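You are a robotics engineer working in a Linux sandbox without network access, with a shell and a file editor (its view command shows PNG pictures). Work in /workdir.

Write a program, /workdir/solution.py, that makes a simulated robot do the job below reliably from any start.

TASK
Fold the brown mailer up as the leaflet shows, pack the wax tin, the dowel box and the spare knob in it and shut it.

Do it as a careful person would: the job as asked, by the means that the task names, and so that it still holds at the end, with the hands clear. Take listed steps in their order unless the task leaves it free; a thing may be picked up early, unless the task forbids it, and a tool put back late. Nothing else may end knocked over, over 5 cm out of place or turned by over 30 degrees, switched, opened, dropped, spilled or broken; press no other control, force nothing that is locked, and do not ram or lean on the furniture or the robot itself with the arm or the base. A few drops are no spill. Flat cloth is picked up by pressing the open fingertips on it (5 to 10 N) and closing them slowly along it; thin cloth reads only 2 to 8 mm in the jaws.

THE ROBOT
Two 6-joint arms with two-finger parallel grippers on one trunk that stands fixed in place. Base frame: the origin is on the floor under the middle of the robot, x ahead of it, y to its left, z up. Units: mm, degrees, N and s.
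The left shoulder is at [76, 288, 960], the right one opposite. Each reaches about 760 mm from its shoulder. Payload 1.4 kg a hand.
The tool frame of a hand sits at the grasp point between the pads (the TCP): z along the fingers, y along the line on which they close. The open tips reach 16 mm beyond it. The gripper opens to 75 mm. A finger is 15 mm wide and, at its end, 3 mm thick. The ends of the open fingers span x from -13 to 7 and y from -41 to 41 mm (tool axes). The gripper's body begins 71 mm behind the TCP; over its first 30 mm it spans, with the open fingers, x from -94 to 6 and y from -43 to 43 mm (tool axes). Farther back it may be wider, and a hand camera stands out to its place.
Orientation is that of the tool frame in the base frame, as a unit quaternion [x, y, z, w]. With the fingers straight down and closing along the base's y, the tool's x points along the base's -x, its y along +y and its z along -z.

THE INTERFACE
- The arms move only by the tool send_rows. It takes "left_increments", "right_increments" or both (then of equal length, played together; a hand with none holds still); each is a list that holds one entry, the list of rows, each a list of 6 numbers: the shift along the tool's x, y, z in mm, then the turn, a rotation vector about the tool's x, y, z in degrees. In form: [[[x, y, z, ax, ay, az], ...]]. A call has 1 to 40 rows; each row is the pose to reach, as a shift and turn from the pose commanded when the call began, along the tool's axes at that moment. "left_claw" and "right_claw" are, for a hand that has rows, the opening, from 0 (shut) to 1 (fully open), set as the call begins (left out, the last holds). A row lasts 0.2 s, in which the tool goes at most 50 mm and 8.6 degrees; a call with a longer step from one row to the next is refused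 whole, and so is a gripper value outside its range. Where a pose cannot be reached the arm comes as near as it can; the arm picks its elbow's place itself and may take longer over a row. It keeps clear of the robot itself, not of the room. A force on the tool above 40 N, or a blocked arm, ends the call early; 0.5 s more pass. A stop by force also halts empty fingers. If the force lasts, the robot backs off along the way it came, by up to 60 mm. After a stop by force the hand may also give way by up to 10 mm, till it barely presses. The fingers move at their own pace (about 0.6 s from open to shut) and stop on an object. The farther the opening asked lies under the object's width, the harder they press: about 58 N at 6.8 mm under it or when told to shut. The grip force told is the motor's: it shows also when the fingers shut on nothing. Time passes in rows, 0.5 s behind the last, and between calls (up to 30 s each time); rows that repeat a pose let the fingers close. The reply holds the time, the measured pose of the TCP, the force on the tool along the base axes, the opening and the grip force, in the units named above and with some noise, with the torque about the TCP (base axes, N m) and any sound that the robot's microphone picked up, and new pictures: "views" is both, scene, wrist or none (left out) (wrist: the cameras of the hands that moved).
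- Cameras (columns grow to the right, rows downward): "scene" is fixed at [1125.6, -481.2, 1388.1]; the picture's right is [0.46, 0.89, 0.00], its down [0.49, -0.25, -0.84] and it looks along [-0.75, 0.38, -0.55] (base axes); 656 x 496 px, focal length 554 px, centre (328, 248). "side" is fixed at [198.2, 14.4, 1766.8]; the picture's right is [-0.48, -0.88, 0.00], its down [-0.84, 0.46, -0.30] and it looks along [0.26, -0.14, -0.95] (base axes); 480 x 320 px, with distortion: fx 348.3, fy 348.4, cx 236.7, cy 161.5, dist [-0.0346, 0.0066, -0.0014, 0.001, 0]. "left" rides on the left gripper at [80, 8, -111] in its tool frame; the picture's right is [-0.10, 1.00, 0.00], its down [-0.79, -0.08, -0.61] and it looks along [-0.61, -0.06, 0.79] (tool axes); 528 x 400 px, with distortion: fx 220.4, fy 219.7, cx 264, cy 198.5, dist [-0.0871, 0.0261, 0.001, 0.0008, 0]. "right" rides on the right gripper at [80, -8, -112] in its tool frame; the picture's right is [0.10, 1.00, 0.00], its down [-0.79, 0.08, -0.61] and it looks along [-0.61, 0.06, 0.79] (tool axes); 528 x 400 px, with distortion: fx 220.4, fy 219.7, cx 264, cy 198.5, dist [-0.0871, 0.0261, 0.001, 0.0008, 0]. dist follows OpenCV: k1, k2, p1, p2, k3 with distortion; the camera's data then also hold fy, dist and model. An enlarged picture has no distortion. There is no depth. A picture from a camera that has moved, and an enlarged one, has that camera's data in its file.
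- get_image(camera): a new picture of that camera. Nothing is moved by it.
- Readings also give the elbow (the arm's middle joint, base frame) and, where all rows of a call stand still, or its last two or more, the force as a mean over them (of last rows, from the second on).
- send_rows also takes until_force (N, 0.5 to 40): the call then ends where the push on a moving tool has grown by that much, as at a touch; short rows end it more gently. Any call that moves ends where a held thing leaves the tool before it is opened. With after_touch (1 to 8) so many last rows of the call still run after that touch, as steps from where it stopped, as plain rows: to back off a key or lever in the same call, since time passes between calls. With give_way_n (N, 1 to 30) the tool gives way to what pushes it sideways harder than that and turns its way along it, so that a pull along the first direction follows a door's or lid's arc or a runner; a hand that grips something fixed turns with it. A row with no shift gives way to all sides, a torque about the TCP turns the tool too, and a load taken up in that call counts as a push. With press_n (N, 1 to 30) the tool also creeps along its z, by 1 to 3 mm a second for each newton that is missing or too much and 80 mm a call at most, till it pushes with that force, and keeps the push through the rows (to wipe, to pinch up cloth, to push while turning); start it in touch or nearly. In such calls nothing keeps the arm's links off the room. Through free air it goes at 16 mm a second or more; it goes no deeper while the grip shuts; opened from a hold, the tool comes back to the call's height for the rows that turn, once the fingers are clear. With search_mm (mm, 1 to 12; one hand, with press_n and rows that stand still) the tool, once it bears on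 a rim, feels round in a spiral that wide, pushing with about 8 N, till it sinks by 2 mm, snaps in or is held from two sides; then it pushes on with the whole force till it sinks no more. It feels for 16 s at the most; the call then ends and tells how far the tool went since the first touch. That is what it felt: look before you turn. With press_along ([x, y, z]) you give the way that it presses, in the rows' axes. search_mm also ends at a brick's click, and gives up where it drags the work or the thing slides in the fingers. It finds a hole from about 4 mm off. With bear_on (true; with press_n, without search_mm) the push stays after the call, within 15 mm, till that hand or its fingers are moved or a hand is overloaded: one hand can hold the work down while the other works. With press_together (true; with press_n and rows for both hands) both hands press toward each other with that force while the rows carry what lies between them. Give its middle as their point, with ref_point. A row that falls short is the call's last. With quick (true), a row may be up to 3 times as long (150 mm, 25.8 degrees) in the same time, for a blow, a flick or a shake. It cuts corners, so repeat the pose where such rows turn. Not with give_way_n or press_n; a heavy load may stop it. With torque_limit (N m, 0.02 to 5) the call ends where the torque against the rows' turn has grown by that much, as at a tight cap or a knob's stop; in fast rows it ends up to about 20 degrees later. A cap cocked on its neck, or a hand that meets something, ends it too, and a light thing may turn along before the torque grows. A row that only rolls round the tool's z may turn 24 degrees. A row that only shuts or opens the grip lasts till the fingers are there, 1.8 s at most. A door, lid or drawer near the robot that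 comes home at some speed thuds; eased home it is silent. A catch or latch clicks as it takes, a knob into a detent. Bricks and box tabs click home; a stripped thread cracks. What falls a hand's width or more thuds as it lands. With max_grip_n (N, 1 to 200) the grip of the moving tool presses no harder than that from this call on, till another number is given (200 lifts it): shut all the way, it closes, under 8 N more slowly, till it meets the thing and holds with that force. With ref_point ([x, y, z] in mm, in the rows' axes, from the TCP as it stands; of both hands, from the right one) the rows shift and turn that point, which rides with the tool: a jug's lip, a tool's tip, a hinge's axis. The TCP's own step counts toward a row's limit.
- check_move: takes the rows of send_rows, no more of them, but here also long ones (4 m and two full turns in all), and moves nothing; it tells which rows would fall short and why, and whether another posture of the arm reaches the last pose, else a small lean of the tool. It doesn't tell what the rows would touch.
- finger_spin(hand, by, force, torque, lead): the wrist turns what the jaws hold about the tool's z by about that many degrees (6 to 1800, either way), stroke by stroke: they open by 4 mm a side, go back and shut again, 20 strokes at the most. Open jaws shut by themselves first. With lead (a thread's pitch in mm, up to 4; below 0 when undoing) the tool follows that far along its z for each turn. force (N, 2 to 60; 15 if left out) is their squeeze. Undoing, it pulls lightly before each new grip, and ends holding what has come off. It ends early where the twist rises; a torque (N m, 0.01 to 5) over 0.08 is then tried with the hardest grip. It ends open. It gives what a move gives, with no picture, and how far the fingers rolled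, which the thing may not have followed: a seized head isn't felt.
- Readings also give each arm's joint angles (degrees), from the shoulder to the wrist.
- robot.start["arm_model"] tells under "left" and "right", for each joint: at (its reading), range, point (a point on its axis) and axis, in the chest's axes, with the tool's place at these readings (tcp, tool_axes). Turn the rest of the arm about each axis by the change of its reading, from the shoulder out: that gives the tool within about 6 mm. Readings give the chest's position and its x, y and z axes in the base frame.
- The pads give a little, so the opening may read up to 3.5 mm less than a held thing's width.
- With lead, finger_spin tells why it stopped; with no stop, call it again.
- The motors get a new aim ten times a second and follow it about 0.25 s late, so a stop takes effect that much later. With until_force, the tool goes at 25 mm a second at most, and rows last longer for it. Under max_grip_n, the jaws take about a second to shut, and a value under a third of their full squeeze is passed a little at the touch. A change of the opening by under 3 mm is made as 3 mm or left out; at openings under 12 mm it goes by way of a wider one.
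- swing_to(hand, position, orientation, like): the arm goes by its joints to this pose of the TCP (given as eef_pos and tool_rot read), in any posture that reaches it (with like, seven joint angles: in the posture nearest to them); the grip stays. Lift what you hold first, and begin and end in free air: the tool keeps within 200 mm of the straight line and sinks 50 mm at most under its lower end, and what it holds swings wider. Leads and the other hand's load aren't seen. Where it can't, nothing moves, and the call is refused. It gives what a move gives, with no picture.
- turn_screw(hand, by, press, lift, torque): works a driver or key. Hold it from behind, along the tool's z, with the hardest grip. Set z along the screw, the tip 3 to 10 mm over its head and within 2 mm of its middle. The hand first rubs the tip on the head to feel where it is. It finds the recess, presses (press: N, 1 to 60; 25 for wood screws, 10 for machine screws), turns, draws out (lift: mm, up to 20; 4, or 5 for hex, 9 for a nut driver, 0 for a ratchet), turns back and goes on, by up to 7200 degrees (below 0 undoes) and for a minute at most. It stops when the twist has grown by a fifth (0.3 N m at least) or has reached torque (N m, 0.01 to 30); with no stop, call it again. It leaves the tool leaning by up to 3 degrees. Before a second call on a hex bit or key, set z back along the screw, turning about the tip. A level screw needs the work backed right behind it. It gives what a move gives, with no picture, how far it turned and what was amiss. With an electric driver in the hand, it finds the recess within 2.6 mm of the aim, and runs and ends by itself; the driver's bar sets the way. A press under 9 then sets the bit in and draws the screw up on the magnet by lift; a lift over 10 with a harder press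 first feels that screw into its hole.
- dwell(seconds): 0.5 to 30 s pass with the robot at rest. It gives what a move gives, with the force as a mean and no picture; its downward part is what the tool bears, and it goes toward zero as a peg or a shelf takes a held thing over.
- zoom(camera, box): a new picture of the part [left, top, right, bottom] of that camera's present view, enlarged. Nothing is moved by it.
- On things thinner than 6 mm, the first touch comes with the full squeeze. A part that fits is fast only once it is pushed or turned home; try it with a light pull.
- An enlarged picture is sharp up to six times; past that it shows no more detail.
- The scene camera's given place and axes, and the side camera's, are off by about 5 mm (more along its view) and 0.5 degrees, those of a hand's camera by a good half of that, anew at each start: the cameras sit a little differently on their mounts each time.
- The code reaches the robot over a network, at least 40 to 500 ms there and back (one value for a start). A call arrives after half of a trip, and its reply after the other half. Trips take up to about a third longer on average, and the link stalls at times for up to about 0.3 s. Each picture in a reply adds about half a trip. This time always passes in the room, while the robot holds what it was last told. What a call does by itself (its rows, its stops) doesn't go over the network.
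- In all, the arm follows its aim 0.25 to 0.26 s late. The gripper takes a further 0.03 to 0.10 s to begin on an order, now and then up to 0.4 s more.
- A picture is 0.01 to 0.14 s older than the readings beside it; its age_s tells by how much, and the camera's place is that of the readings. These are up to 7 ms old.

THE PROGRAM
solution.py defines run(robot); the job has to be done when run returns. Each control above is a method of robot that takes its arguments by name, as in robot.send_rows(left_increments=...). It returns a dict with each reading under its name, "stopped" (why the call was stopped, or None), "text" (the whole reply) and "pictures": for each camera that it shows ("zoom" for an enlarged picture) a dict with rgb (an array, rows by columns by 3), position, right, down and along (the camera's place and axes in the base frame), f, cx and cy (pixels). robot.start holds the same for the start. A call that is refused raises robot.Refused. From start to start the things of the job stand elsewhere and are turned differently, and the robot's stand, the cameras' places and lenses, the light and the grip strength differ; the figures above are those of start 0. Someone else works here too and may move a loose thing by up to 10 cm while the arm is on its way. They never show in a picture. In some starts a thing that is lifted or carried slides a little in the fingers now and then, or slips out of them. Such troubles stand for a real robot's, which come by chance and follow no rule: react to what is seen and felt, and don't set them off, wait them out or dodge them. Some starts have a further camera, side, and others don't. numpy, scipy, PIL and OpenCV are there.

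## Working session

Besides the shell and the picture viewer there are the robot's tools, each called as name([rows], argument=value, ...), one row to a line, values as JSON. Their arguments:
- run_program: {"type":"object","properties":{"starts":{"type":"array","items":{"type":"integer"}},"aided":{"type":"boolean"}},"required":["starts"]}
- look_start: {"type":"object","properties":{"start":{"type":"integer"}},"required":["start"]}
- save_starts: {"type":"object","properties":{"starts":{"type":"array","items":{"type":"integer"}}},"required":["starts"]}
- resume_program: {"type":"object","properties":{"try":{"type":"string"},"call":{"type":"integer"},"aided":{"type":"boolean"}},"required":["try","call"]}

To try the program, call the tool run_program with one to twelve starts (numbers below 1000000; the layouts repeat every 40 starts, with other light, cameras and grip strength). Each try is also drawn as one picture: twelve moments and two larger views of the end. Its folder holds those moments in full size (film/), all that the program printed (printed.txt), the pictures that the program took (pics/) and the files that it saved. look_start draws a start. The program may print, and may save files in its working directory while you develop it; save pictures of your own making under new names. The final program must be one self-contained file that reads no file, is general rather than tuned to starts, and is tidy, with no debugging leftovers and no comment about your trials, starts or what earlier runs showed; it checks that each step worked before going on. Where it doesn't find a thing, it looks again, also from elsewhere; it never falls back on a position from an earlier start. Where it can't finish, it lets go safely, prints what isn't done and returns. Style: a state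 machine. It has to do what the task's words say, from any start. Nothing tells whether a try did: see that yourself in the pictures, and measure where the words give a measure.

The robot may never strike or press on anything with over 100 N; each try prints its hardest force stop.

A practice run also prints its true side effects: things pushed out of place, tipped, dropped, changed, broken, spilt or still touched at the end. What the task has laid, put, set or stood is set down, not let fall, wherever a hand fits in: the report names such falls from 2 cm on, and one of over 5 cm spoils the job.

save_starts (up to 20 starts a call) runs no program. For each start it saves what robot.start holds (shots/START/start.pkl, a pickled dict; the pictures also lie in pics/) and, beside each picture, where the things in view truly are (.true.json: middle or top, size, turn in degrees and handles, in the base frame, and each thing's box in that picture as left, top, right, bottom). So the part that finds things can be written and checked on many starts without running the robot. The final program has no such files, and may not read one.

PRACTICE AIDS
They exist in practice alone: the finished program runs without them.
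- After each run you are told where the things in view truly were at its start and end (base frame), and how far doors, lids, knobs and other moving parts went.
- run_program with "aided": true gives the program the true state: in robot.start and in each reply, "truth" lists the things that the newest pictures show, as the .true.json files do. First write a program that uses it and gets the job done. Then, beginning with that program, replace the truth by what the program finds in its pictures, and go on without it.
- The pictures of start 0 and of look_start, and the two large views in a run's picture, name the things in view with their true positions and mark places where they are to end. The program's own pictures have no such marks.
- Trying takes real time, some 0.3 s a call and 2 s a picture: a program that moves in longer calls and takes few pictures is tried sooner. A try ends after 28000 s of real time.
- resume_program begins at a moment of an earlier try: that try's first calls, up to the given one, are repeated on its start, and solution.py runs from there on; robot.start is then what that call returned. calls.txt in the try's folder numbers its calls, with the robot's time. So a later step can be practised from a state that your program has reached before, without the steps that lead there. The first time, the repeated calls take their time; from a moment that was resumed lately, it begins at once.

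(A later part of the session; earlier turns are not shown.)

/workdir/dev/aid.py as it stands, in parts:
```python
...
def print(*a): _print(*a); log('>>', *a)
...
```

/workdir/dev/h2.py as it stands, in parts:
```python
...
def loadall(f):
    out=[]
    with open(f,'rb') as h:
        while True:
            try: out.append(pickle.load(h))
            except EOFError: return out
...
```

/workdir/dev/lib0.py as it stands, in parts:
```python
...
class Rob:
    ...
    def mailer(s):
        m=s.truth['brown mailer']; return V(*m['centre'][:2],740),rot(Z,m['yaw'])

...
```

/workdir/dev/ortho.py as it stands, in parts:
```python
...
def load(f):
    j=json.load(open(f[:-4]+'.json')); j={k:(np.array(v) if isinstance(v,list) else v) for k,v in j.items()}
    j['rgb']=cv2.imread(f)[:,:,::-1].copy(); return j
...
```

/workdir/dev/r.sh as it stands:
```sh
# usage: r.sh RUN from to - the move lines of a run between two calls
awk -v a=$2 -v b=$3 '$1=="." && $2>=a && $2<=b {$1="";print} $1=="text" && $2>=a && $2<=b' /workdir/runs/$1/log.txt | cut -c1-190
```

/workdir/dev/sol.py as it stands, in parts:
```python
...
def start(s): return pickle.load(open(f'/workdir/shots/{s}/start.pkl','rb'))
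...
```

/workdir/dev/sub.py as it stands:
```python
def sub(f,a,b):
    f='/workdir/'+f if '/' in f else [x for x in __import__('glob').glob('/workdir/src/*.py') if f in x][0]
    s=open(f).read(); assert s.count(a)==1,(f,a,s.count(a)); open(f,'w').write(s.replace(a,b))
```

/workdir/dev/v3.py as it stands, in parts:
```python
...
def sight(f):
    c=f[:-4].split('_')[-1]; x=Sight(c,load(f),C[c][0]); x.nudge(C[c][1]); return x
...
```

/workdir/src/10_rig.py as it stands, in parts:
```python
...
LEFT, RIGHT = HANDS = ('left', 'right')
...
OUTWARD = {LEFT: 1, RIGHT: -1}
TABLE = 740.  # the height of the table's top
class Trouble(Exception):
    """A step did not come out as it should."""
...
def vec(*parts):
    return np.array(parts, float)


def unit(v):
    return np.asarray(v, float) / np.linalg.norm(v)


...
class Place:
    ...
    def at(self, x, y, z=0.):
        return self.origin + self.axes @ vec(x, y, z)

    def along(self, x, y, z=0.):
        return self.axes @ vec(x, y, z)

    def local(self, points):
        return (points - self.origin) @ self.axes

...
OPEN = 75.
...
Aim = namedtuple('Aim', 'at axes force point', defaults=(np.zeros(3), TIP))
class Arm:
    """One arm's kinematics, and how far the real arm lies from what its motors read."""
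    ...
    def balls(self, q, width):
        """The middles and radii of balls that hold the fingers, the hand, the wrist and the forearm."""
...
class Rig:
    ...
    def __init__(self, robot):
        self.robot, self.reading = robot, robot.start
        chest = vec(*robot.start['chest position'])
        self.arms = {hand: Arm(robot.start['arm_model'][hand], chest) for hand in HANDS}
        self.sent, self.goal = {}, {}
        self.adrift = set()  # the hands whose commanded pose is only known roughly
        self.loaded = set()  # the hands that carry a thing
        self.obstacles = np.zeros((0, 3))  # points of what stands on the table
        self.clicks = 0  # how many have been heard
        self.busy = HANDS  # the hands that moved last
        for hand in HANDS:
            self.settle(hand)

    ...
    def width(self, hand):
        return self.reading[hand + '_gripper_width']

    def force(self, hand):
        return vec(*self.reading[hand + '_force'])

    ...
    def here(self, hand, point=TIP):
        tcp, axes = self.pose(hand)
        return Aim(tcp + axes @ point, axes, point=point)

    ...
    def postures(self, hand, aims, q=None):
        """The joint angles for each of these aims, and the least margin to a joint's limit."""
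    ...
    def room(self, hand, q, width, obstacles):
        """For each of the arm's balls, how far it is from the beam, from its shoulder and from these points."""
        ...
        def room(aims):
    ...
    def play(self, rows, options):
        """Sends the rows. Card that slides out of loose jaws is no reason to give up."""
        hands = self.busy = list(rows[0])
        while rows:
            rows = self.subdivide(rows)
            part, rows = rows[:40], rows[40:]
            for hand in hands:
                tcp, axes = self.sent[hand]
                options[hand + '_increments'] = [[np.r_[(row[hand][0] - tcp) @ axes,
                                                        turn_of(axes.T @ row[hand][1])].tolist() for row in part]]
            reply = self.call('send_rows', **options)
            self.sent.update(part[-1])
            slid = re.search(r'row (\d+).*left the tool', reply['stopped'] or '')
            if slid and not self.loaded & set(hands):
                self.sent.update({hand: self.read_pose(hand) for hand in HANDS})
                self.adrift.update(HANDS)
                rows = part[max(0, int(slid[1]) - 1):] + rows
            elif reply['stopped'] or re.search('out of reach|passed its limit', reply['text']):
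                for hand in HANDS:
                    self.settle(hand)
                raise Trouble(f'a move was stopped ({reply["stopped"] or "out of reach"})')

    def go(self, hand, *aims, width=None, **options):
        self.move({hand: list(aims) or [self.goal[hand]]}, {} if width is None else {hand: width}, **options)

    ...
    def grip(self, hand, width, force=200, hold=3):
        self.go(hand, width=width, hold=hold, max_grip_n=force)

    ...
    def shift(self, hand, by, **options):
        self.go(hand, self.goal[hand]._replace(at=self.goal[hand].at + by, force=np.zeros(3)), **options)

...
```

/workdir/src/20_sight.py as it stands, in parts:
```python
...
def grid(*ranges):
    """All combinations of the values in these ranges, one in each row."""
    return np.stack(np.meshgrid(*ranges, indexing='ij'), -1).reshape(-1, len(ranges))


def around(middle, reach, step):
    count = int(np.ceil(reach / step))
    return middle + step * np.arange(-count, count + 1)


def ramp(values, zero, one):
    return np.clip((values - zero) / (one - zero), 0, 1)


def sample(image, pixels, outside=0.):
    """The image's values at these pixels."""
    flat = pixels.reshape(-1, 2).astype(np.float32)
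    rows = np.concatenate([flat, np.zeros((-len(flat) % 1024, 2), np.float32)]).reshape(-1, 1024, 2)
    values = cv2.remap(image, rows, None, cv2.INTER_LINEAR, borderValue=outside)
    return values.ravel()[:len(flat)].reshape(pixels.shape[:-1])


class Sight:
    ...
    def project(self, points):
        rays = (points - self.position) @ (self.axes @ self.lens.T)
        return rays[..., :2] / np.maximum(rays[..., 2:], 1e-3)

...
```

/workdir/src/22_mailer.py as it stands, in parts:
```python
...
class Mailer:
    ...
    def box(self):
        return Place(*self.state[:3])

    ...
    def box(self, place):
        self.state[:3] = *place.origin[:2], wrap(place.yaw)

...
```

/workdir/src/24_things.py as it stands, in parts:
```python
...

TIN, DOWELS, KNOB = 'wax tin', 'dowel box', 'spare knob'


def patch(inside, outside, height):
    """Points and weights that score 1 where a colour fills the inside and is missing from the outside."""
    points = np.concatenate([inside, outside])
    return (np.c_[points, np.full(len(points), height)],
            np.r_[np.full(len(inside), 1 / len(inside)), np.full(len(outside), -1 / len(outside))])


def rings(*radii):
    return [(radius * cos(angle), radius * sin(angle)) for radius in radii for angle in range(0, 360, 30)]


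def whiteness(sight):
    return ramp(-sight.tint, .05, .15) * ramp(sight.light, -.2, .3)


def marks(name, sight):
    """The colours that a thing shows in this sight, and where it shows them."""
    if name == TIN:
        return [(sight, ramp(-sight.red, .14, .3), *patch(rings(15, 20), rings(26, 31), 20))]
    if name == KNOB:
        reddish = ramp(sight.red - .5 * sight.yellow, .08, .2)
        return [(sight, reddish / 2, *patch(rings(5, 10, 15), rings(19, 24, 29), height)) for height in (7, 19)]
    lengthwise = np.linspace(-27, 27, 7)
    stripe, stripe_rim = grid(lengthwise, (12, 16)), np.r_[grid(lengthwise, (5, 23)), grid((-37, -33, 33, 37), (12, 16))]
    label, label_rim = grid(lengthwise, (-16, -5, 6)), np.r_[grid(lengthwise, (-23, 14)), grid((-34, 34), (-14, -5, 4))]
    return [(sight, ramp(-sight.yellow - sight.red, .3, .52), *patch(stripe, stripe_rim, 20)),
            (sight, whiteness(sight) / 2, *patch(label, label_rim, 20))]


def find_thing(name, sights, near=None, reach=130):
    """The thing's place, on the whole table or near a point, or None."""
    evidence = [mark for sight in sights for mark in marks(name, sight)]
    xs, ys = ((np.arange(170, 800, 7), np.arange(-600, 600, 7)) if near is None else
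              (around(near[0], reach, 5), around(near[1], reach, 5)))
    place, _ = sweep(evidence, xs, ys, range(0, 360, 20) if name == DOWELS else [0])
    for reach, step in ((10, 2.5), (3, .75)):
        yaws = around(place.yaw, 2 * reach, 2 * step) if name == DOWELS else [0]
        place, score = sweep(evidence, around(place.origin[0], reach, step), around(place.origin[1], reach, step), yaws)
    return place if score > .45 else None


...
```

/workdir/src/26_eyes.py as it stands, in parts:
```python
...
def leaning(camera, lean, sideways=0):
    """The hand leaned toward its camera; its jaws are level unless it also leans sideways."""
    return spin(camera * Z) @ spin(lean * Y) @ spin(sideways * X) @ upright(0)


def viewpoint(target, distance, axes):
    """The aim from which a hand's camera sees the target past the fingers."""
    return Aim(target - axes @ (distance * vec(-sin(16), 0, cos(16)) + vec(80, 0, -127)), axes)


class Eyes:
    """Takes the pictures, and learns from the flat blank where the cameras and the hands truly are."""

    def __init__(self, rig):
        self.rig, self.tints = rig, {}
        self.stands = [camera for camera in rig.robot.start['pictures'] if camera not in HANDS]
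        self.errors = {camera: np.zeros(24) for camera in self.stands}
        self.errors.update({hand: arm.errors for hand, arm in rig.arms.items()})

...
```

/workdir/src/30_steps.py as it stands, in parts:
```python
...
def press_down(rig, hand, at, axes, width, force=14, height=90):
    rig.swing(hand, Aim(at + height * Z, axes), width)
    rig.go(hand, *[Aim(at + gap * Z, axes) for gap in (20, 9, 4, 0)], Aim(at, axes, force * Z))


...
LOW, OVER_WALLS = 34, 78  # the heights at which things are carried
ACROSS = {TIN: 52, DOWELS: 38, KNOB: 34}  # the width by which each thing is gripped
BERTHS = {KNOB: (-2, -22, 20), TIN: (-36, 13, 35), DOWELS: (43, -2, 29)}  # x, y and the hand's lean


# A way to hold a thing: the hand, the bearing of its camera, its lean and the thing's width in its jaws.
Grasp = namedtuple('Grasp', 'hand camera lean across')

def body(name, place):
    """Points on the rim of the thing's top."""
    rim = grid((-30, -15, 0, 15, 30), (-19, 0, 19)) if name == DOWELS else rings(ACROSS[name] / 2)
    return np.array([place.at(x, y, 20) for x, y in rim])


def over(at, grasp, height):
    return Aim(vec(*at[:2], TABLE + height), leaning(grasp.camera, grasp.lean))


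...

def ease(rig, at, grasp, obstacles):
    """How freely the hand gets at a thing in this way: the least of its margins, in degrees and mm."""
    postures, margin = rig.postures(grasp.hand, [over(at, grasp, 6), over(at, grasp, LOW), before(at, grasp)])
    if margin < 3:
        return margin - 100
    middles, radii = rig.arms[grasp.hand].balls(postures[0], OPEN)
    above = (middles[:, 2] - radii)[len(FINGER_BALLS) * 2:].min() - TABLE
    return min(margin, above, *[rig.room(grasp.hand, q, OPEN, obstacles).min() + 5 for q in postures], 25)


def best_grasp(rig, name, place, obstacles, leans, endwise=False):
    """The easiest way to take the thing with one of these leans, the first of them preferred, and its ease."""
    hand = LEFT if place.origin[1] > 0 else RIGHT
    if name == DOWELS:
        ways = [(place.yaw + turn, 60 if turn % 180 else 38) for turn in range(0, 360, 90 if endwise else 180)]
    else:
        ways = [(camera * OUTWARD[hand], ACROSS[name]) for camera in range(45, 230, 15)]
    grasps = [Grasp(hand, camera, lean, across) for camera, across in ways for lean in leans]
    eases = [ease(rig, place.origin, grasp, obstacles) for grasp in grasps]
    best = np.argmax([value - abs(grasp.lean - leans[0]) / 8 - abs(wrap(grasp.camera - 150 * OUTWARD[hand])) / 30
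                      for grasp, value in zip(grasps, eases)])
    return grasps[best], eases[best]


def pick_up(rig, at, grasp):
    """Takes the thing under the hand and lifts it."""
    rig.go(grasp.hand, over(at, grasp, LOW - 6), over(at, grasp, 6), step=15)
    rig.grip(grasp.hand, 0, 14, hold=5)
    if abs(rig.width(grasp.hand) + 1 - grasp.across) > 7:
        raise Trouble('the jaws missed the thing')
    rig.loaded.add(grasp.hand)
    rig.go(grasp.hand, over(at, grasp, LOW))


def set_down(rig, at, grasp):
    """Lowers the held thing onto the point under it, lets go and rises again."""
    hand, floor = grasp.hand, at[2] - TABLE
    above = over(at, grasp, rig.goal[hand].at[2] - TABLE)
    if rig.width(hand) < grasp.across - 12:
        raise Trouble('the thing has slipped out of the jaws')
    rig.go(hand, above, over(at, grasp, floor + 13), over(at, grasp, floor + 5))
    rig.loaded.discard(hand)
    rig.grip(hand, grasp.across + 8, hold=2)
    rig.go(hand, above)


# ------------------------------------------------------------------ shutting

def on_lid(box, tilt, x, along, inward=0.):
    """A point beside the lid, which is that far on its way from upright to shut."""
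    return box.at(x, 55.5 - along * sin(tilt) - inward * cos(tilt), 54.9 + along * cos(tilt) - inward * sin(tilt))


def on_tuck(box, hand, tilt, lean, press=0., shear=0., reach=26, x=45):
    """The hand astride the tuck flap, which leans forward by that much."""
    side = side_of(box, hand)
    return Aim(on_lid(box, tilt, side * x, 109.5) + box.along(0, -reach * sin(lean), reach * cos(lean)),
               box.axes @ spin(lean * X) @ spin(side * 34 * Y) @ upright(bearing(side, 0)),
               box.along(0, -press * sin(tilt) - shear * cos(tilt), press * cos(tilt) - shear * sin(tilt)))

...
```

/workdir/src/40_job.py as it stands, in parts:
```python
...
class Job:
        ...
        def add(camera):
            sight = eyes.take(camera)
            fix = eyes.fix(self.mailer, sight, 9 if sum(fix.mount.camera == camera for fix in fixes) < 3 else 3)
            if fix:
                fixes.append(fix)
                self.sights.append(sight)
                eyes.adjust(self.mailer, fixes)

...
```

```bash
cd /workdir; cat src/22_mailer.py
```

```text
# ------------------------------------------------------------------ seeing the mailer

FRONT, BACK, LID, TUCK = 'front wall', 'back wall', 'lid', 'tuck flap'
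FRONT_EAR, BACK_EAR, WING, OUTER, TOP, INNER = 'front ear', 'back ear', 'wing', 'outer wall', 'wall top', 'inner wall'
Panel = namedtuple('Panel', 'parent pivot axis outline')


def cut_panels():
    """The blank's panels, each with its crease. Those that come in pairs are named with their side."""
    def both_sides(half):
        return [(x, y) for x, y in half] + [(-x, y) for x, y in half[::-1]]

    corner = [(61.3 + 22 * cos(angle), 247.2 + 22 * sin(angle)) for angle in range(0, 91, 18)]
    notch = [(11 * cos(angle), 11 * sin(angle) - 109.3) for angle in (0, 45, 80)]
    ear = [(93.4, 57.7), (143, 57.7), (145.5, 60.5), (145.5, 92), (120, 106), (93.4, 108.5)]
    wing = [(87.4, 216), (133.4, 200), (133.4, 165), (130, 152), (122, 139), (112, 125.5), (100, 115.5), (87.4, 111)]
    panels = {'base': Panel(None, None, None, both_sides([(95.7, -56), (95.7, 56)])),
              FRONT: Panel('base', -56 * Y, -X, both_sides([(93.4, -56), (93.4, -109.3)] + notch)),
              BACK: Panel('base', 56 * Y, X, both_sides([(93.4, 56), (93.4, 110.1)])),
              LID: Panel(BACK, 110.1 * Y, X, both_sides([(87.4, 110.1), (87.4, 219.6)])),
              TUCK: Panel(LID, 219.6 * Y, X, both_sides([(83.3, 219.6)] + corner))}
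    for side in (1, -1):
        for name, parent, outline in (
                (FRONT_EAR, FRONT, [(x, -y) for x, y in ear]), (BACK_EAR, BACK, ear), (WING, LID, wing),
                (OUTER, 'base', [(95.7, -56), (149.8, -56), (149.8, 56), (95.7, 56)]),
                (TOP, (OUTER, side), [(149.8, -54), (154.6, -54), (154.6, 54), (149.8, 54)]),
                (INNER, (TOP, side), [(154.6, -53.5), (207.7, -51), (207.7, 51), (154.6, 53.5)])):
            panels[name, side] = Panel(parent, side * outline[0][0] * X, -side * Y, [(side * x, y) for x, y in outline])
    return panels


class Blank:
    """The flat blank as the cameras need it: a map of its panels and points along their edges."""

    CORNER = vec(-215, -115)

    def __init__(self, spacing=7):
        self.panels = cut_panels()
        self.index = {name: k for k, name in enumerate(self.panels)}
        self.moves = np.eye(len(self.panels))  # which panel goes along with which crease
        self.map = np.full((780, 860), -1, np.int16)
        edges = []
        for k, panel in enumerate(self.panels.values()):
            if panel.parent:
                self.moves[k] += self.moves[self.index[panel.parent]]
            outline = np.array(panel.outline, np.float32)
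            cv2.fillPoly(self.map, [np.rint((outline - self.CORNER) * 2).astype(np.int32)], k)
            turning = np.sign(cv2.contourArea(outline, oriented=True))
            for start, end in zip(outline, np.roll(outline, -1, 0)):
                count, (dx, dy) = round(np.linalg.norm(end - start) / spacing), turning * unit(end - start)
                edges += [(k, *(start + (end - start) * (n + .5) / count), 0, dy, -dx, 0) for n in range(count)]
        edges = np.array(edges)
        self.owners, self.points, self.outward = edges[:, 0].astype(int), edges[:, 1:4], edges[:, 4:]

    def panel_at(self, points):
        cells = np.clip((points[..., :2] - self.CORNER) * 2 + .5, 0, (859, 779)).astype(int)
        return self.map[cells[..., 1], cells[..., 0]]


BLANK = Blank()
Edges = namedtuple('Edges', 'owners points pixels across scale bare')
SLACK = vec(1, 1, 1, .15, .15, .15)  # how far off a calibrated camera may be


class Mailer:
    """What is known of the mailer: x, y and yaw of its base, then the angle of each crease."""

    def __init__(self):
        self.state = np.zeros(2 + len(BLANK.panels))

    def __getitem__(self, crease):
        return self.state[2 + BLANK.index[crease]]

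    def __setitem__(self, crease, angle):
        self.state[2 + BLANK.index[crease]] = angle

    @property
    def box(self):
        return Place(*self.state[:3])

    @box.setter
    def box(self, place):
        self.state[:3] = *place.origin[:2], wrap(place.yaw)

    def frames(self):
        """The axes and the origin of the blank's frame, as each panel has carried it along."""
        axes, origins = [self.box.axes], [self.box.at(0, 0, .8)]
        for panel, angle in zip(list(BLANK.panels.values())[1:], self.state[3:]):
            parent, turn = BLANK.index[panel.parent], spin(panel.axis * angle)
            axes.append(axes[parent] @ turn)
            origins.append(origins[parent] + axes[parent] @ (panel.pivot - turn @ panel.pivot))
        return np.array(axes), np.array(origins)

    def points(self):
        """Points along the panels' edges and on their faces."""
        axes, origins = self.frames()
        points, owners = np.r_[BLANK.points, BLANK.points - 25 * BLANK.outward], np.tile(BLANK.owners, 2)
        keep = np.r_[np.ones(len(BLANK.owners), bool), (BLANK.panel_at(points) == owners)[len(BLANK.owners):]]
        return (origins[owners] + np.einsum('nij,nj->ni', axes[owners], points))[keep]

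    @staticmethod
    def cast(frames, eye, rays):
        """The panel that each ray meets first, or -1, and at what depth."""
        axes, origins = frames
        start, local = np.einsum('kij,ki->kj', axes, eye - origins)[:, None], rays @ axes
        depth = -start[..., 2] / (local[..., 2] + 1e-12)
        met = BLANK.panel_at(start + local * depth[..., None]) == np.arange(len(axes))[:, None]
        depth = np.where(met & (depth > 0), depth, np.inf)
        return np.where(np.isfinite(depth.min(0)), depth.argmin(0), -1), depth.min(0)

    def shadow(self, sight, spacing=20):
        """Points spread over the mailer as it looks from the sight's side, with weight 1, and around it, with -1."""
        way = unit(self.box.origin - sight.position)
        right = unit(np.cross(way, X))
        span = around(0, 320, spacing)
        eye = self.box.origin - 1e4 * way
        rays = self.box.origin + grid(span, span) @ np.array([right, np.cross(way, right)]) - eye
        panel, depth = self.cast(self.frames(), eye, rays)
        depth = np.where(panel >= 0, depth, minimum_filter(depth.reshape(len(span), -1), 3).ravel())
        near = np.isfinite(depth)
        return eye + rays[near] * depth[near, None], np.where(panel[near] >= 0, 1., -1.)

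    def edges(self, sight, frames):
        """The points on the panels' edges that the sight should show. Bare ones have no card behind them."""
        owners = BLANK.owners
        axes = frames[0][owners]
        points = frames[1][owners] + np.einsum('nij,nj->ni', axes, BLANK.points)
        outward, normal = np.einsum('nij,nj->ni', axes, BLANK.outward), axes[:, :, 2]
        pixels, toward = sight.project(points), points - sight.position
        along = sight.project(points + np.cross(normal, outward)) - pixels
        across = along[:, ::-1] * (1, -1) / (np.linalg.norm(along, axis=1, keepdims=True) + 1e-9)
        across *= np.sign(((sight.project(points + outward) - pixels) * across).sum(1, keepdims=True))
        depth = toward @ sight.axes[:, 2]
        facing = abs((toward * normal).sum(1)) / np.linalg.norm(toward, axis=1)
        seen = np.flatnonzero((depth > 40) & (facing > .15) & (pixels > 3).all(1)
                              & (pixels < np.array(sight.tint.shape[::-1]) - 4).all(1))
        owners, points, normal, pixels, across, depth = (
            values[seen] for values in (owners, points, normal, pixels, across, depth))
        scale = sight.lens[0, 0] / depth
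        probe = across * np.maximum(2, 2 * scale)[:, None]
        panel, met = self.cast(frames, sight.position, sight.rays(np.r_[pixels - probe / 2, pixels + probe]))
        (inner, outer), (inner_depth, _) = np.split(panel, 2), np.split(met, 2)
        stands_out = (outer < 0) | (abs((frames[0][outer, :, 2] * normal).sum(1)) < cos(20))
        seen = ((inner == owners) | (inner_depth > depth - 1)) & stands_out
        rim = .8 * normal * np.sign(((sight.project(points + normal) - pixels) * across).sum(1, keepdims=True))
        points = points + rim * (outer < 0)[:, None]
        return Edges(owners[seen], points[seen], sight.project(points[seen]), across[seen], scale[seen], outer[seen] < 0)


def trace(sight, edges, reach):
    """For each edge point: how far off across it the picture has its edge, how clearly, and whether it is hidden."""
    reach = int(max(2, reach * np.median(edges.scale)))
    width = max(3, reach // 3)
    steps = np.arange(-reach - width - 1, reach + width + 2)
    along = edges.across[:, None, ::-1] * (1, -1) * max(1.5, width / 2)
    line = edges.pixels[:, None] + edges.across[:, None] * steps[:, None]
    tint, light = (sample(image, np.array([line - along, line, line + along]), -2.).mean(0)
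                   for image in (sight.tint, sight.light))

    def sides(profile):
        windows = np.lib.stride_tricks.sliding_window_view(profile, width, 1).mean(2)
        return windows[:, :-width - 1], windows[:, width + 1:]

    (tint_in, tint_out), (light_in, light_out) = sides(tint), sides(light)
    robot = ((tint_out < GREY_TINT) & (light_out < -.35)) | (light_out < -1.5)
    contrast = np.where(edges.bare[:, None], (tint_in - tint_out) / CARD_TINT,
                        abs(light_in - light_out) / .2 * (tint_out > CARD_TINT / 2))
    contrast = contrast * ((tint_in > CARD_TINT / 2) & ~robot)
    inner, peak, outer = contrast[:, :-2], contrast[:, 1:-1], contrast[:, 2:]
    steps = np.arange(-reach, reach + 1)
    clarity = np.minimum(peak, 1) * ((peak >= inner) & (peak >= outer)) * np.exp(-.5 * (steps / reach) ** 2)
    best = np.arange(len(clarity)), clarity.argmax(1)
    fraction = .5 * (inner - outer)[best] / np.minimum((inner - 2 * peak + outer)[best], -1e-6)
    hidden = (tint_in[:, 1] < GREY_TINT) | robot[:, -2]
    return steps[best[1]] + np.clip(fraction, -.5, .5), clarity[best], hidden


def agreement(mailer, sights, reach=2.5):
    """Edge by edge, how well the sights bear the mailer out (about -1 to 1), and the panel that it belongs to."""
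    frames, votes, owners = mailer.frames(), [np.zeros(0)], [np.zeros(0, int)]
    for sight in sights:
        edges = mailer.edges(sight, frames)
        if len(edges.owners):
            _, clarity, hidden = trace(sight, edges, reach)
            clear = ramp(clarity, .15, .55)
            votes.append(np.where(edges.bare, 2 * clear - 1, clear - .3)[~hidden])
            owners.append(edges.owners[~hidden])
    return np.concatenate(votes), np.concatenate(owners)


def cover(mailer, sights):
    """The area of card that the mailer covers in the sights, less that of table, in square mm."""
    axes, origins = mailer.frames()
    corners = [origins[k] + np.array(panel.outline) @ axes[k, :, :2].T for k, panel in enumerate(BLANK.panels.values())]
    area = 0
    for sight in sights:
        mask = np.zeros(sight.card.shape, np.uint8)
        for outline in corners:
            cv2.fillPoly(mask, [np.clip(sight.project(outline) * 8, -2e4, 2e4).astype(np.int32)], 1, shift=3)
        scale = sight.lens[0, 0] / np.linalg.norm(origins[0] - sight.position)
        area += cv2.mean(sight.card, mask)[0] * cv2.countNonZero(mask) / scale ** 2
    return area


def misfit(mailer, sight, reach):
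    """The offsets of the edges in pixels, their weights, and how they go with the mailer's state and the camera's."""
    axes, origins = frames = mailer.frames()
    edges = mailer.edges(sight, frames)
    if not len(edges.owners):
        return np.zeros(0), np.zeros(0), np.zeros((0, len(mailer.state) + 6))
    offsets, clarity, _ = trace(sight, edges, reach)
    pull = np.stack([((sight.project(edges.points + axis) - edges.pixels) * edges.across).sum(1)
                     for axis in (X, Y, Z)], 1)
    turning = lambda pivot: np.cross(edges.points - pivot, pull) * RAD
    slopes = [pull[:, 0], pull[:, 1], turning(origins[0]) @ Z]
    for k, panel in list(enumerate(BLANK.panels.values()))[1:]:
        slopes.append(turning(origins[k] + axes[k] @ panel.pivot) @ axes[k] @ panel.axis * BLANK.moves[edges.owners, k])
    spread = np.maximum(.5, max(.5, reach / 3) * edges.scale)
    weights = ramp(clarity, .2, .7) * np.where(edges.bare, 1, .5)
    return offsets / spread, weights, np.c_[np.array(slopes).T, -pull, -turning(sight.position)] / spread[:, None]


def fit(mailer, sights, spread, slack, reaches):
    """Draws the mailer, and the cameras as far as their slack lets them, to the edges in the sights.

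    Spread is the doubt in each part of the mailer's state. Returns the information on all that was fitted.
    """
    size = len(mailer.state)
    prior = 1 / np.r_[spread, np.tile(slack, len(sights))] ** 2
    moved = np.zeros(len(prior))
    for reach in reaches:
        parts = [misfit(mailer, sight, reach) for sight in sights]
        offsets, weights, slopes = (np.concatenate(values) for values in zip(*parts))
        slopes = np.c_[slopes[:, :size], block_diag(*[part[2][:, size:] for part in parts])]
        step = np.zeros(len(prior))
        for tolerance in (4, 3, 2, 1.5, 1.5, 1.5):
            trust = weights / (1 + ((offsets - slopes @ step) / tolerance) ** 2) ** 2 / 5
            information = slopes.T @ (slopes * trust[:, None])
            step = np.linalg.solve(information + np.diag(prior), slopes.T @ (trust * offsets) - prior * moved)
        moved += step
        mailer.state += step[:size]
        for sight, by in zip(sights, step[size:].reshape(-1, 6)):
            sight.nudge(by)
    return information


def find_roughly(mailer, sights, reach, turn):
    """Puts the mailer where, within that reach and turn, it covers the card best."""
    evidence = []
    for sight in sights:
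        points, weights = mailer.shadow(sight)
        evidence.append((sight, sight.card, mailer.box.local(points), weights))
    while max(reach, 3 * turn) > 8:
        step, (x, y, yaw) = min(14, max(reach, 3 * turn) / 5), mailer.state[:3]
        mailer.box, _ = sweep(evidence, around(x, reach, step), around(y, reach, step), around(yaw, turn, step / 2))
        reach, turn = step, step / 2


def aim_roughly(mailer, sight, turn):
    """Turns the sight, by so much at most about each axis, so that the mailer covers the card best."""
    points, weights = mailer.shadow(sight, 14)
    turns = grid(*[around(0, turn, 1.5)] * 3)
    turned = sight.position + (points - sight.position) @ Rotation.from_rotvec(turns, degrees=True).as_matrix()
    sight.nudge(np.r_[0, 0, 0, turns[np.argmax(sample(sight.card, sight.project(turned)) @ weights)]])


def find_crease(mailer, sights, crease, low, high):
    """Sets the crease to the angle between low and high that the sights bear out best."""
    length = 160 if crease in (BACK, LID) else 50
    angles = np.linspace(low, high, 2 + int((high - low) * RAD * length / 4.5))
    scores = []
    for mailer[crease] in angles:
        scores.append(agreement(mailer, sights, 3)[0].sum() + cover(mailer, sights) / 50)
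    mailer[crease] = angles[np.argmax(scores)]


def find_anywhere(mailer, sights, slack):
    """Searches the table for the mailer, whose creases are known. Its outline looks alike from several sides."""
    found = []
    for yaw in range(0, 360, 60):
        trial, views = copy.deepcopy(mailer), [copy.copy(sight) for sight in sights]
        trial.box = Place(420, 0, yaw)
        find_roughly(trial, views, 280, 30)
        fit(trial, views, doubt(30, .1), slack, (16, 10, 6, 4))
        found.append((agreement(trial, views)[0].sum(), trial.box))
    mailer.box = max(found, key=lambda pair: pair[0])[1]


def doubt(place, creases):
    return np.r_[place, place, place / 3, np.full(len(BLANK.panels) - 1, creases)]


def track(mailer, sights, reach, creases):
    """Finds the mailer within that reach of where it is thought to be, and these creases within their ranges.

    Returns how well the sights then agree with it.
    """
    for reach in (reach, 15) if creases else (reach,):
        find_roughly(mailer, sights, reach, reach / 3)
        fit(mailer, sights, doubt(15, 1), SLACK, (8, 5, 3))
        for crease, span in creases.items():
            find_crease(mailer, sights, crease, *span)
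    fit(mailer, sights, doubt(10, 4), SLACK, (5, 3, 2, 2))
    votes, _ = agreement(mailer, sights)
    return votes.sum() / (len(votes) + 20)
```

```bash
cd /workdir/dev; cat > t12.py <<'EOF'
from h2 import *
import glob
for run in sorted(glob.glob('/workdir/runs/08[0-4]_*')):
    try: M=loadall(run+'/moves.pkl'); st=pickle.load(open(run+'/start.pkl','rb'))
    except Exception as e: continue
    arms={h:Arm(st['arm_model'][h],vec(*st['chest position'])) for h in HANDS}
    last={}; prev=None
    for m in M:
        n,tag,h,q=m[:4]
        if tag=='fold_back.go' and h==RIGHT and LEFT in last and RIGHT in last:
            B={k:arms[k].balls(last[k][3],0) for k in HANDS}
            D=cdist(B[LEFT][0],B[RIGHT][0])-B[LEFT][1][:,None]-B[RIGHT][1]
            i,j=np.unravel_index(D.argmin(),D.shape)
            print(run[-11:],n,'min %.0f l%d r%d'%(D.min(),i,j),B[LEFT][0][i],B[RIGHT][0][j],'tcpL',last[LEFT][4][0],'tcpR',last[RIGHT][4][0])
            break
        last[h]=m
EOF
python3 t12.py; grep -n "arm would meet" /workdir/runs/*/log.txt | cut -c1-250 | tail; grep -h "arm would meet" -r /workdir/runs/084_start68/ --include=*.txt | cut -c1-400
```

```text
080_start54 208 min 59 l5 r9 [304.5  83.5 929.5] [314.9   7.9 847.1] tcpL [313.8 113.4 892.2] tcpR [338.3   2.8 746.4]
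080_start55 258 min 57 l9 r9 [284.2  56.6 971.3] [300.6  21.4 856.5] tcpL [297.8 132.  901.1] tcpR [327.3  16.9 756. ]
080_start56 236 min 50 l5 r9 [309.8  89.8 933. ] [308.9  18.3 858.6] tcpL [315.6 120.9 895.7] tcpR [333.2  16.6 757.8]
080_start58 281 min 66 l9 r9 [287.8  54.5 963.6] [313.5  10.8 843.5] tcpL [310.1 127.8 893.2] tcpR [329.4   2.1 740.8]
080_start59 294 min 32 l5 r9 [317.   86.7 927.6] [302.3  26.1 869.5] tcpL [324.  116.3 889.5] tcpR [335.3  29.8 770.4]
081_start45 279 min 61 l5 r9 [307.   86.3 932.2] [321.6  12.1 847.1] tcpL [315.8 117.  895.2] tcpR [338.8   4.3 744.7]
081_start56 286 min 48 l9 r9 [297.8  49.6 965.8] [307.9  19.2 858.7] tcpL [315.  122.1 893.2] tcpR [332.5  17.1 757.6]
081_start58 332 min 64 l9 r9 [289.2  52.6 960.2] [314.8   7.5 843.3] tcpL [310.7 126.  889.7] tcpR [331.1  -0.7 740.8]
081_start59 295 min 35 l5 r9 [318.3  87.  928.8] [303.6  24.9 868.7] tcpL [325.2 116.1 890.5] tcpR [336.   29.3 769.9]
081_start64 335 min 50 l5 r9 [303.1  76.5 930.3] [315.8  11.1 852.1] tcpL [312.8 103.9 891.1] tcpR [337.5   7.4 750.8]
084_start57 264 min 43 l5 r9 [310.7  80.3 929.9] [312.7  15.  859.8] tcpL [321.8 109.9 892.3] tcpR [337.7  16.7 759.5]
084_start61 284 min 55 l5 r9 [306.9  81.2 932.8] [316.7  12.2 850. ] tcpL [317.1 111.3 895.9] tcpR [337.9   6.5 748.5]
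084_start63 205 min 66 l9 r9 [288.1  57.5 956.8] [308.6   5.5 839.8] tcpL [304.1 133.4 887. ] tcpR [329.2  -4.8 738.6]
084_start65 223 min 57 l9 r9 [293.7  58.7 961.4] [305.8  17.2 848. ] tcpL [309.4 131.6 889.2] tcpR [330.9  10.4 747.3]
084_start66 258 min 55 l9 r9 [293.8  49.1 961.8] [307.   11.4 849.9] tcpL [309.9 122.2 889.5] tcpR [329.7   5.8 749.2]
084_start67 285 min 59 l9 r9 [297.2  54.4 961.8] [312.9   8.  848.9] tcpL [310.9 127.8 889.8] tcpR [331.5   2.7 747.4]
084_start68 221 min 43 l5 r9 [309.7  82.2 931.8] [312.5  20.5 858.7] tcpL [318.  112.3 894.1] tcpR [339.3  18.3 758.8]
084_start69 205 min 45 l9 r9 [295.4  56.  959.6] [299.4  11.5 859.9] tcpL [312.8 129.8 888.4] tcpR [319.7  12.  758.1]
/workdir/runs/080_start61/log.txt:127:   text 273  left hand out of reach, approached as far as the arm can: row 1 (row 1: the arm would meet the other arm; shor
/workdir/runs/080_start61/log.txt:130:   text 284  left hand out of reach, approached as far as the arm can: row 9 (row 9: the arm would meet the other arm; shor
/workdir/runs/080_start61/log.txt:135:   text 286  left hand out of reach, approached as far as the arm can: row 1 (row 1: the arm would meet the other arm; shor
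/workdir/runs/081_start45/log.txt:305:   text 516  left hand out of reach, approached as far as the arm can: row 10 (row 10: the arm would meet the other arm; sh the left forearm leant on something, up to 5 N
/workdir/runs/081_start45/log.txt:311:   text 520  right hand out of reach, approached as far as the arm can: row 2 (row 2: the arm would meet the other arm; sho
/workdir/runs/081_start45/log.txt:333:   text 578  left hand out of reach, approached as far as the arm can: row 10 (row 10: the arm would meet the other arm; sh the left forearm leant on something, up to 5 N
/workdir/runs/081_start45/log.txt:339:   text 582  right hand out of reach, approached as far as the arm can: row 2 (row 2: the arm would meet the other arm; sho
/workdir/runs/081_start45/log.txt:345:   text 602  left hand out of reach, approached as far as the arm can: row 10 (row 10: the arm would meet the other arm; sh
/workdir/runs/081_start45/log.txt:352:   text 606  right hand out of reach, approached as far as the arm can: row 1 (row 1: the arm would meet the other arm; sho
/workdir/runs/084_start68/log.txt:107:   text 221  right hand out of reach, approached as far as the arm can: row 2 (row 2: the arm would meet the other arm; sho
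   text 221  right hand out of reach, approached as far as the arm can: row 2 (row 2: the arm would meet the other arm; sho
```

```bash
cd /workdir; grep -n -i "left the tool\|slipped\|missed the thing\|not where it was\|thud" runs/0[6-8]*/log.txt | grep -v "pry_front\|fold_back" | cut -c1-220 | tail -50
```

```text
runs/060_start22/log.txt:189:   text 341 stopped in row 4 (left hand): the held thing left the tool; the commanded pose is now the measured one
runs/067_start22/log.txt:9:>> In "pack": the mailer is not where it was.
runs/067_start22/log.txt:10:   text 594 stopped in row 12 (right hand): the held thing left the tool; the commanded pose is now the measured one heard: thud
runs/068_start12/log.txt:312:   text 555 stopped in row 4 (right hand): the held thing left the tool; the commanded pose is now the measured one
runs/068_start3/log.txt:20:   text 105 stopped in row 7 (right hand): the held thing left the tool; the commanded pose is now the measured one heard: thud
runs/068_start3/log.txt:22:>> In "clear": a move was stopped (stopped in row 7 (right hand): the held thing left the tool; the commanded pose is now the measured one).
runs/068_start6/log.txt:9:>> In "clear": the spare knob is not where it was.
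runs/073_start41/log.txt:329:   text 547 stopped in row 4 (right hand): the held thing left the tool; the commanded pose is now the measured one
runs/073_start47/log.txt:266:>> In "pack": the dowel box is not where it was.
runs/073_start47/log.txt:325:   text 548 stopped in row 4 (right hand): the held thing left the tool; the commanded pose is now the measured one
runs/073_start51/log.txt:273:>> In "pack": the dowel box is not where it was.
runs/073_start53/log.txt:11:   text 95 stopped in row 5 (right hand): the held thing left the tool; the commanded pose is now the measured one
runs/073_start53/log.txt:13:>> In "clear": a move was stopped (stopped in row 5 (right hand): the held thing left the tool; the commanded pose is now the measured one).
runs/073_start53/log.txt:251:>> In "pack": the jaws missed the thing.
runs/073_start53/log.txt:261:>> In "pack": the jaws missed the thing.
runs/073_start53/log.txt:271:>> In "pack": the jaws missed the thing.
runs/073_start53/log.txt:281:>> In "pack": the jaws missed the thing.
runs/073_start53/log.txt:291:>> In "pack": the jaws missed the thing.
runs/073_start53/log.txt:301:>> In "pack": the jaws missed the thing.
runs/080_start54/log.txt:301:   text 507 stopped in row 5 (right hand): the held thing left the tool; the commanded pose is now the measured one
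runs/080_start54/log.txt:302:   text 508 stopped in row 3 (right hand): the held thing left the tool; the commanded pose is now the measured one
runs/080_start55/log.txt:333:   text 558 stopped in row 4 (right hand): the held thing left the tool; the commanded pose is now the measured one
runs/080_start57/log.txt:11:>> In "clear": the jaws missed the thing.
runs/080_start57/log.txt:41:>> In "clear": the jaws missed the thing.
runs/080_start57/log.txt:53:>> In "clear": the jaws missed the thing.
runs/081_start45/log.txt:295:   text 493 stopped in row 8 (right hand): the held thing left the tool; the commanded pose is now the measured one
runs/081_start45/log.txt:298:>> In "pack": a move was stopped (stopped in row 8 (right hand): the held thing left the tool; the commanded pose is now the measured one).
runs/081_start59/log.txt:385:   text 624 stopped in row 4 (right hand): the held thing left the tool; the commanded pose is now the measured one
runs/081_start64/log.txt:311:   text 527 stopped in row 1 (left hand): the held thing left the tool; the commanded pose is now the measured one
runs/081_start64/log.txt:313:>> In "pack": a move was stopped (stopped in row 1 (left hand): the held thing left the tool; the commanded pose is now the measured one).
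runs/084_start61/log.txt:266:   text 457 stopped in row 6 (left hand): the held thing left the tool; the commanded pose is now the measured one
runs/084_start61/log.txt:372:   text 616 stopped in row 3 (right hand): the held thing left the tool; the commanded pose is now the measured one
runs/084_start65/log.txt:309:   text 522 stopped in row 7 (right hand): the held thing left the tool; the commanded pose is now the measured one
```

```bash
cd /workdir; sh dev/r.sh 081_start45 486 494; echo; sh dev/r.sh 081_start64 522 528;  echo; sh dev/r.sh 068_start3 100 106; echo; sh dev/r.sh 073_start53 90 96; echo; sh dev/r.sh 067_start22 588 596; echo; sh dev/r.sh 084_start61 455 458; sh dev/r.sh 084_start65 520 523; for r in 081_start45 081_start64 068_start3 073_start53; do ls runs/$r | tr '\n' ' ' | cut -c1-300; echo; done; grep -E "^(48[6-9]|49[0-4]) " runs/081_start45/calls.txt; grep -E "^(52[2-8]) " runs/081_start64/calls.txt;  grep -E "^(10[0-6]) " runs/068_start3/calls.txt; grep -E "^(9[0-6]) " runs/073_start53/calls.txt
```

```text
 487 fetch.go r w75 e[-1 1 0] F[-1 0 0]
 489 pick_up.go r w75 e[0 0 0] F[0 0 2]
 490 pick_up.grip r w37 e[0 1 0] F[ 0 -1 1]
 491 pick_up.go r w37 e[-1 1 0] F[ 0 0 -1]
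   text 493 stopped in row 8 (right hand): the held thing left the tool; the commanded pose is now the measured one
 493 pack.go r w27 e[0 0 0] F[ 1 0 -1]

 522 fetch.go l w75 e[ 0 -1 -1] F[0 0 1]
 524 pick_up.go l w75 e[ 0 -1 -1] F[-1 -1 1]
 525 pick_up.grip l w50 e[ 0 -1 -2] F[0 0 0]
 526 pick_up.go l w51 e[-1 -2 -3] F[ 0 1 -1]
   text 527 stopped in row 1 (left hand): the held thing left the tool; the commanded pose is now the measured one

 100 fetch.go r w75 e[-1 0 0] F[0 1 0]
 102 pick_up.go r w75 e[ 0 -1 1] F[-1 0 -1]
 103 pick_up.grip r w37 e[0 0 0] F[-1 0 0]
 104 pick_up.go r w37 e[-1 0 -2] F[ 1 -1 -1]
   text 105 stopped in row 7 (right hand): the held thing left the tool; the commanded pose is now the measured one heard: thud

 90 fetch.go r w75 e[0 0 1] F[0 0 0]
 92 pick_up.go r w75 e[0 0 1] F[0 0 0]
 93 pick_up.grip r w33 e[-1 0 0] F[ 0 -1 0]
 94 pick_up.go r w33 e[ 0 0 -1] F[ 0 0 -2]
   text 95 stopped in row 5 (right hand): the held thing left the tool; the commanded pose is now the measured one

 588 pick_up.go r w33 e[-4 1 -7] F[ 0 0 -1]
 590 pack.go r w33 e[-6 -2 0] F[0 1 0]
   text 594 stopped in row 12 (right hand): the held thing left the tool; the commanded pose is now the measured one heard: thud
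 595 release.grip r w36 e[ 0 0 -2] F[0 0 0]
 596 release.shift r w36 e[ 0 1 -2] F[ 0 0 -2]

 455 raise_side.go l w32 e[ 1 0 -2] F[0 0 2]
   text 456  heard: click, click
 456 raise_side.go l w33 e[ -5 3 -10] F[ 2 -8 17]
   text 457 stopped in row 6 (left hand): the held thing left the tool; the commanded pose is now the measured one
 458 raise_side.go l w32 e[ 0 1 -2] F[ 1 0 -2]
 520 tuck_in.move r w50 e[4 0 0] F[-2 0 2] l w0 e[-2 1 0] F[0 0 0]
 521 tuck_in.move r w50 e[ 2 0 -1] F[-3 0 4] l w0 e[-3 1 0] F[2 0 0]
   text 522 stopped in row 7 (right hand): the held thing left the tool; the commanded pose is now the measured one
 523 tuck_in.move r w50 e[ 4 -1 0] F[-4 0 0] l w0 e[-4 2 0] F[2 1 1]
cal.pkl calls.txt film film.png log.txt looks.pkl moves.pkl pics printed.txt solution.py start.pkl state.pkl things.pkl 

cal.pkl calls.txt film film.png log.txt looks.pkl moves.pkl pics printed.txt solution.py start.pkl state.pkl things.pkl 

cal.pkl calls.txt film film.png log.txt looks.pkl moves.pkl pics printed.txt solution.py start.pkl state.pkl things.pkl 

cal.pkl calls.txt film film.png log.txt looks.pkl moves.pkl pics printed.txt solution.py start.pkl state.pkl things.pkl 

486 932.8 s send_rows
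487 934.3 s send_rows
488 934.5 s get_image
489 936.2 s send_rows
490 940.5 s send_rows
491 941.4 s send_rows
492 943.8 s send_rows
493 946.1 s send_rows
494 949.3 s send_rows
522 975.0 s send_rows
523 975.1 s get_image
524 976.4 s send_rows
525 979.8 s send_rows
526 980.6 s send_rows
527 981.8 s send_rows
528 982.9 s send_rows
100 195.1 s send_rows
101 195.4 s get_image
102 197.3 s send_rows
103 202.2 s send_rows
104 203.3 s send_rows
105 206.2 s send_rows
106 208.2 s send_rows
90 146.4 s send_rows
91 146.5 s get_image
92 147.9 s send_rows
93 152.6 s send_rows
94 153.4 s send_rows
95 156.1 s send_rows
96 157.8 s send_rows
```

```bash
cd /workdir/dev; cat sub.py; mkdir -p bak; tar cf bak/src_ctx14.tar ../src 2>/dev/null; cat > /tmp/e1.py <<'EOF'
from sub import sub
# ---- things
sub('24_', '''TIN, DOWELS, KNOB = 'wax tin', 'dowel box', 'spare knob'

''', '''TIN, DOWELS, KNOB = 'wax tin', 'dowel box', 'spare knob'
SIZES = {TIN: (52, 52), DOWELS: (60, 38), KNOB: (34, 34)}


class Thing(Place):
    """Where a thing lies, with its length and width as it lies there."""

    def __init__(self, x, y, yaw, size):
        super().__init__(x, y, yaw)
        self.size, self.oblong = size, size[0] > 1.3 * size[1]

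    def rim(self, margin=0):
        """Points on the rim of its top."""
        square = grid(np.linspace(-1, 1, 5), (-1, 0, 1)) if self.oblong else np.array(rings(1))
        return np.array([self.at(x, y, 20) for x, y in square * (vec(*self.size) / 2 + margin)])

''')
sub('24_', '''def marks(name, sight):''', '''def redness(sight):
    return ramp(sight.red - .5 * sight.yellow, .08, .2)


def marks(name, sight):''')
sub('24_', '''        reddish = ramp(sight.red - .5 * sight.yellow, .08, .2)
        return [(sight, reddish / 2, *patch(rings(5, 10, 15), rings(19, 24, 29), height)) for height in (7, 19)]
''', '''        return [(sight, redness(sight) / 2, *patch(rings(5, 10, 15), rings(19, 24, 29), height)) for height in (7, 19)]
''')
sub('24_', '''"""The thing's place, on the whole table or near a point, or None."""''', '''"""The thing, if it shows its top somewhere on the table or near a point, or None."""''')
sub('24_', '''    return place if score > .45 else None
''', '''    return Thing(*place.origin[:2], place.yaw, SIZES[name]) if score > .45 else None


def find_fallen(name, sight, near, others):
    """The thing, with any side up, in a view from above: the nearest patch of its colour and size, or None."""
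    xs, ys = around(near[0], 170, 1), around(near[1], 170, 1)
    colour = redness(sight) if name == KNOB else ramp(-sight.tint, .06, .16)
    mask = (sample(colour, sight.project(grid(xs, ys, [TABLE + 12]))) > .5).reshape(len(xs), -1).astype(np.uint8)
    for other in others:
        cv2.fillConvexPoly(mask, cv2.convexHull((other.rim(4)[:, 1::-1] - (ys[0], xs[0])).astype(np.int32)), 0)
    mask = cv2.morphologyEx(mask, cv2.MORPH_OPEN, np.ones((7, 7), np.uint8))
    found = []
    for outline in cv2.findContours(mask, cv2.RETR_EXTERNAL, cv2.CHAIN_APPROX_SIMPLE)[0]:
        (y, x), (a, b), angle = cv2.minAreaRect(outline)
        if .7 < max(a, b) / SIZES[name][0] < 1.4 and min(a, b) > 14:
            found.append(Thing(xs[0] + x, ys[0] + y, 90 * (a > b) - angle, (max(a, b), min(a, b))))
    return min(found, key=lambda thing: np.linalg.norm(thing.origin - near), default=None)
''')
sub('26_', '''class Eyes:''', '''def overhead(rig, hand, target):
    """The steepest view of the target that the hand has room for."""
    for lean, distance, camera in grid((-16, -4, 8, 20, 32), (340, 420), (90, 60, 120, 150)):
        aim = viewpoint(target, distance, leaning(camera * OUTWARD[hand], lean))
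        (q,), margin = rig.postures(hand, [aim])
        if margin > 8 and rig.room(hand, q, OPEN, rig.obstacles).min() > 25:
            return aim
    raise Trouble('no hand gets a view from above')


class Eyes:''')
# ---- steps
sub('30_', '''ACROSS = {TIN: 52, DOWELS: 38, KNOB: 34}  # the width by which each thing is gripped
BERTHS = {KNOB: (-2, -22, 20), TIN: (-36, 13, 35), DOWELS: (43, -2, 29)}  # x, y and the hand's lean

''', '''BERTHS = {KNOB: (-2, -22), TIN: (-36, 13), DOWELS: (43, -2)}  # in the order of packing
''')
sub('30_', '''def body(name, place):
    """Points on the rim of the thing's top."""
    rim = grid((-30, -15, 0, 15, 30), (-19, 0, 19)) if name == DOWELS else rings(ACROSS[name] / 2)
    return np.array([place.at(x, y, 20) for x, y in rim])
''', '''def hand_for(at):
    return LEFT if at[1] > 0 else RIGHT


def lean_inside(y):
    """The lean that takes a hand past the front wall and the open lid to this y in the mailer."""
    return 29.5 + .43 * y


def beyond_walls(box, thing):
    """How far outside the mailer's walls the middle of the thing is."""
    return (abs(box.local(thing.origin)[:2]) - (95.7, 56)).max()
''')
sub('30_', '''def best_grasp(rig, name, place, obstacles, leans, endwise=False):
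    """The easiest way to take the thing with one of these leans, the first of them preferred, and its ease."""
    hand = LEFT if place.origin[1] > 0 else RIGHT
    if name == DOWELS:
        ways = [(place.yaw + turn, 60 if turn % 180 else 38) for turn in range(0, 360, 90 if endwise else 180)]
    else:
        ways = [(camera * OUTWARD[hand], ACROSS[name]) for camera in range(45, 230, 15)]
    grasps = [Grasp(hand, camera, lean, across) for camera, across in ways for lean in leans]
    eases = [ease(rig, place.origin, grasp, obstacles) for grasp in grasps]
''', '''def best_grasp(rig, thing, leans, endwise=False):
    """The easiest way to take the thing with one of these leans, the first of them preferred, and its ease."""
    hand, (length, width) = hand_for(thing.origin), thing.size
    if thing.oblong:
        ways = [(thing.yaw + turn, length if turn % 180 else width) for turn in range(0, 360, 90 if endwise else 180)]
    else:
        ways = [(camera * OUTWARD[hand], width) for camera in range(45, 230, 15)]
    grasps = [Grasp(hand, camera, lean, across) for camera, across in ways for lean in leans]
    eases = [ease(rig, thing.origin, grasp) for grasp in grasps]
''')
sub('30_', 'def ease(rig, at, grasp, obstacles):', 'def ease(rig, at, grasp):')
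sub('30_', 'rig.room(grasp.hand, q, OPEN, obstacles).min() + 5', 'rig.room(grasp.hand, q, OPEN, rig.obstacles).min() + 5')
sub('30_', '''    """Takes the thing under the hand and lifts it."""
    rig.go(grasp.hand, over(at, grasp, LOW - 6), over(at, grasp, 6), step=15)
    rig.grip(grasp.hand, 0, 14, hold=5)
    if abs(rig.width(grasp.hand) + 1 - grasp.across) > 7:
        raise Trouble('the jaws missed the thing')
    rig.loaded.add(grasp.hand)
    rig.go(grasp.hand, over(at, grasp, LOW))


def set_down(rig, at, grasp):
    """Lowers the held thing onto the point under it, lets go and rises again."""
    hand, floor = grasp.hand, at[2] - TABLE
    above = over(at, grasp, rig.goal[hand].at[2] - TABLE)
    if rig.width(hand) < grasp.across - 12:
        raise Trouble('the thing has slipped out of the jaws')
    rig.go(hand, above, over(at, grasp, floor + 13), over(at, grasp, floor + 5))
    rig.loaded.discard(hand)
    rig.grip(hand, grasp.across + 8, hold=2)
    rig.go(hand, above)
''', '''    """Takes the thing under the hand and lifts it."""
    hand = grasp.hand
    rig.go(hand, over(at, grasp, LOW - 6), over(at, grasp, 6), step=15)
    rig.grip(hand, 0, 14, hold=5)
    if not 12 < rig.width(hand) < grasp.across + 6:
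        raise Trouble('the jaws missed the thing')
    rig.loads[hand] = rig.width(hand)
    rig.go(hand, over(at, grasp, LOW))


def set_down(rig, at, grasp, way=()):
    """Carries the held thing through these aims, lowers it onto the point, lets go and rises again."""
    hand, floor = grasp.hand, at[2] - TABLE
    above = over(at, grasp, OVER_WALLS if way else LOW)
    if not rig.holds(hand):
        raise Trouble('the thing has slipped out of the jaws')
    rig.go(hand, *way, above, over(at, grasp, floor + 13), over(at, grasp, floor + 5))
    if not rig.holds(hand):
        raise Trouble('the thing has slipped out of the jaws')
    rig.grip(hand, rig.loads.pop(hand) + 9, hold=2)
    rig.go(hand, above)


def slide_inside(rig, hand, box, thing, berth, press=7):
    """Draws a thing that lies in the mailer to its berth, under a fingertip."""
    start, end = box.local(thing.origin)[:2], vec(*berth)
    height = 39 if thing.size[1] < 27 else 21
    axes = lambda spot: leaning(box.yaw - 90, lean_inside(spot[1]))
    press_down(rig, hand, box.at(*start, height), axes(start), 0, press, 70)
    rig.go(hand, Aim(box.at(*end, height), axes(end), press * (Z - .55 * box.along(*unit(end - start)))),
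           step=10, hold=2)
    rig.goal[hand] = rig.here(hand)
    rig.shift(hand, 70 * Z)
''')
sub('10_', "        self.loaded = set()  # the hands that carry a thing\n", "        self.loads = {}  # the width of the thing that a hand carries\n")
sub('10_', "if slid and not self.loaded & set(hands):", "if slid and not self.loads:")
sub('10_', '''    def force(self, hand):''', '''    def holds(self, hand):
        return hand in self.loads and self.width(hand) > self.loads[hand] - 8

    def force(self, hand):''')
EOF
python3 /tmp/e1.py 2>&1 || PYTHONPATH=. python3 /tmp/e1.py; grep -n "rig.force\|\.force(" ../src/*.py
```

```text
def sub(f,a,b):
    f='/workdir/'+f if '/' in f else [x for x in __import__('glob').glob('/workdir/src/*.py') if f in x][0]
    s=open(f).read(); assert s.count(a)==1,(f,a,s.count(a)); open(f,'w').write(s.replace(a,b))
Traceback (most recent call last):
  File "/tmp/e1.py", line 1, in <module>
    from sub import sub
ModuleNotFoundError: No module named 'sub'
```

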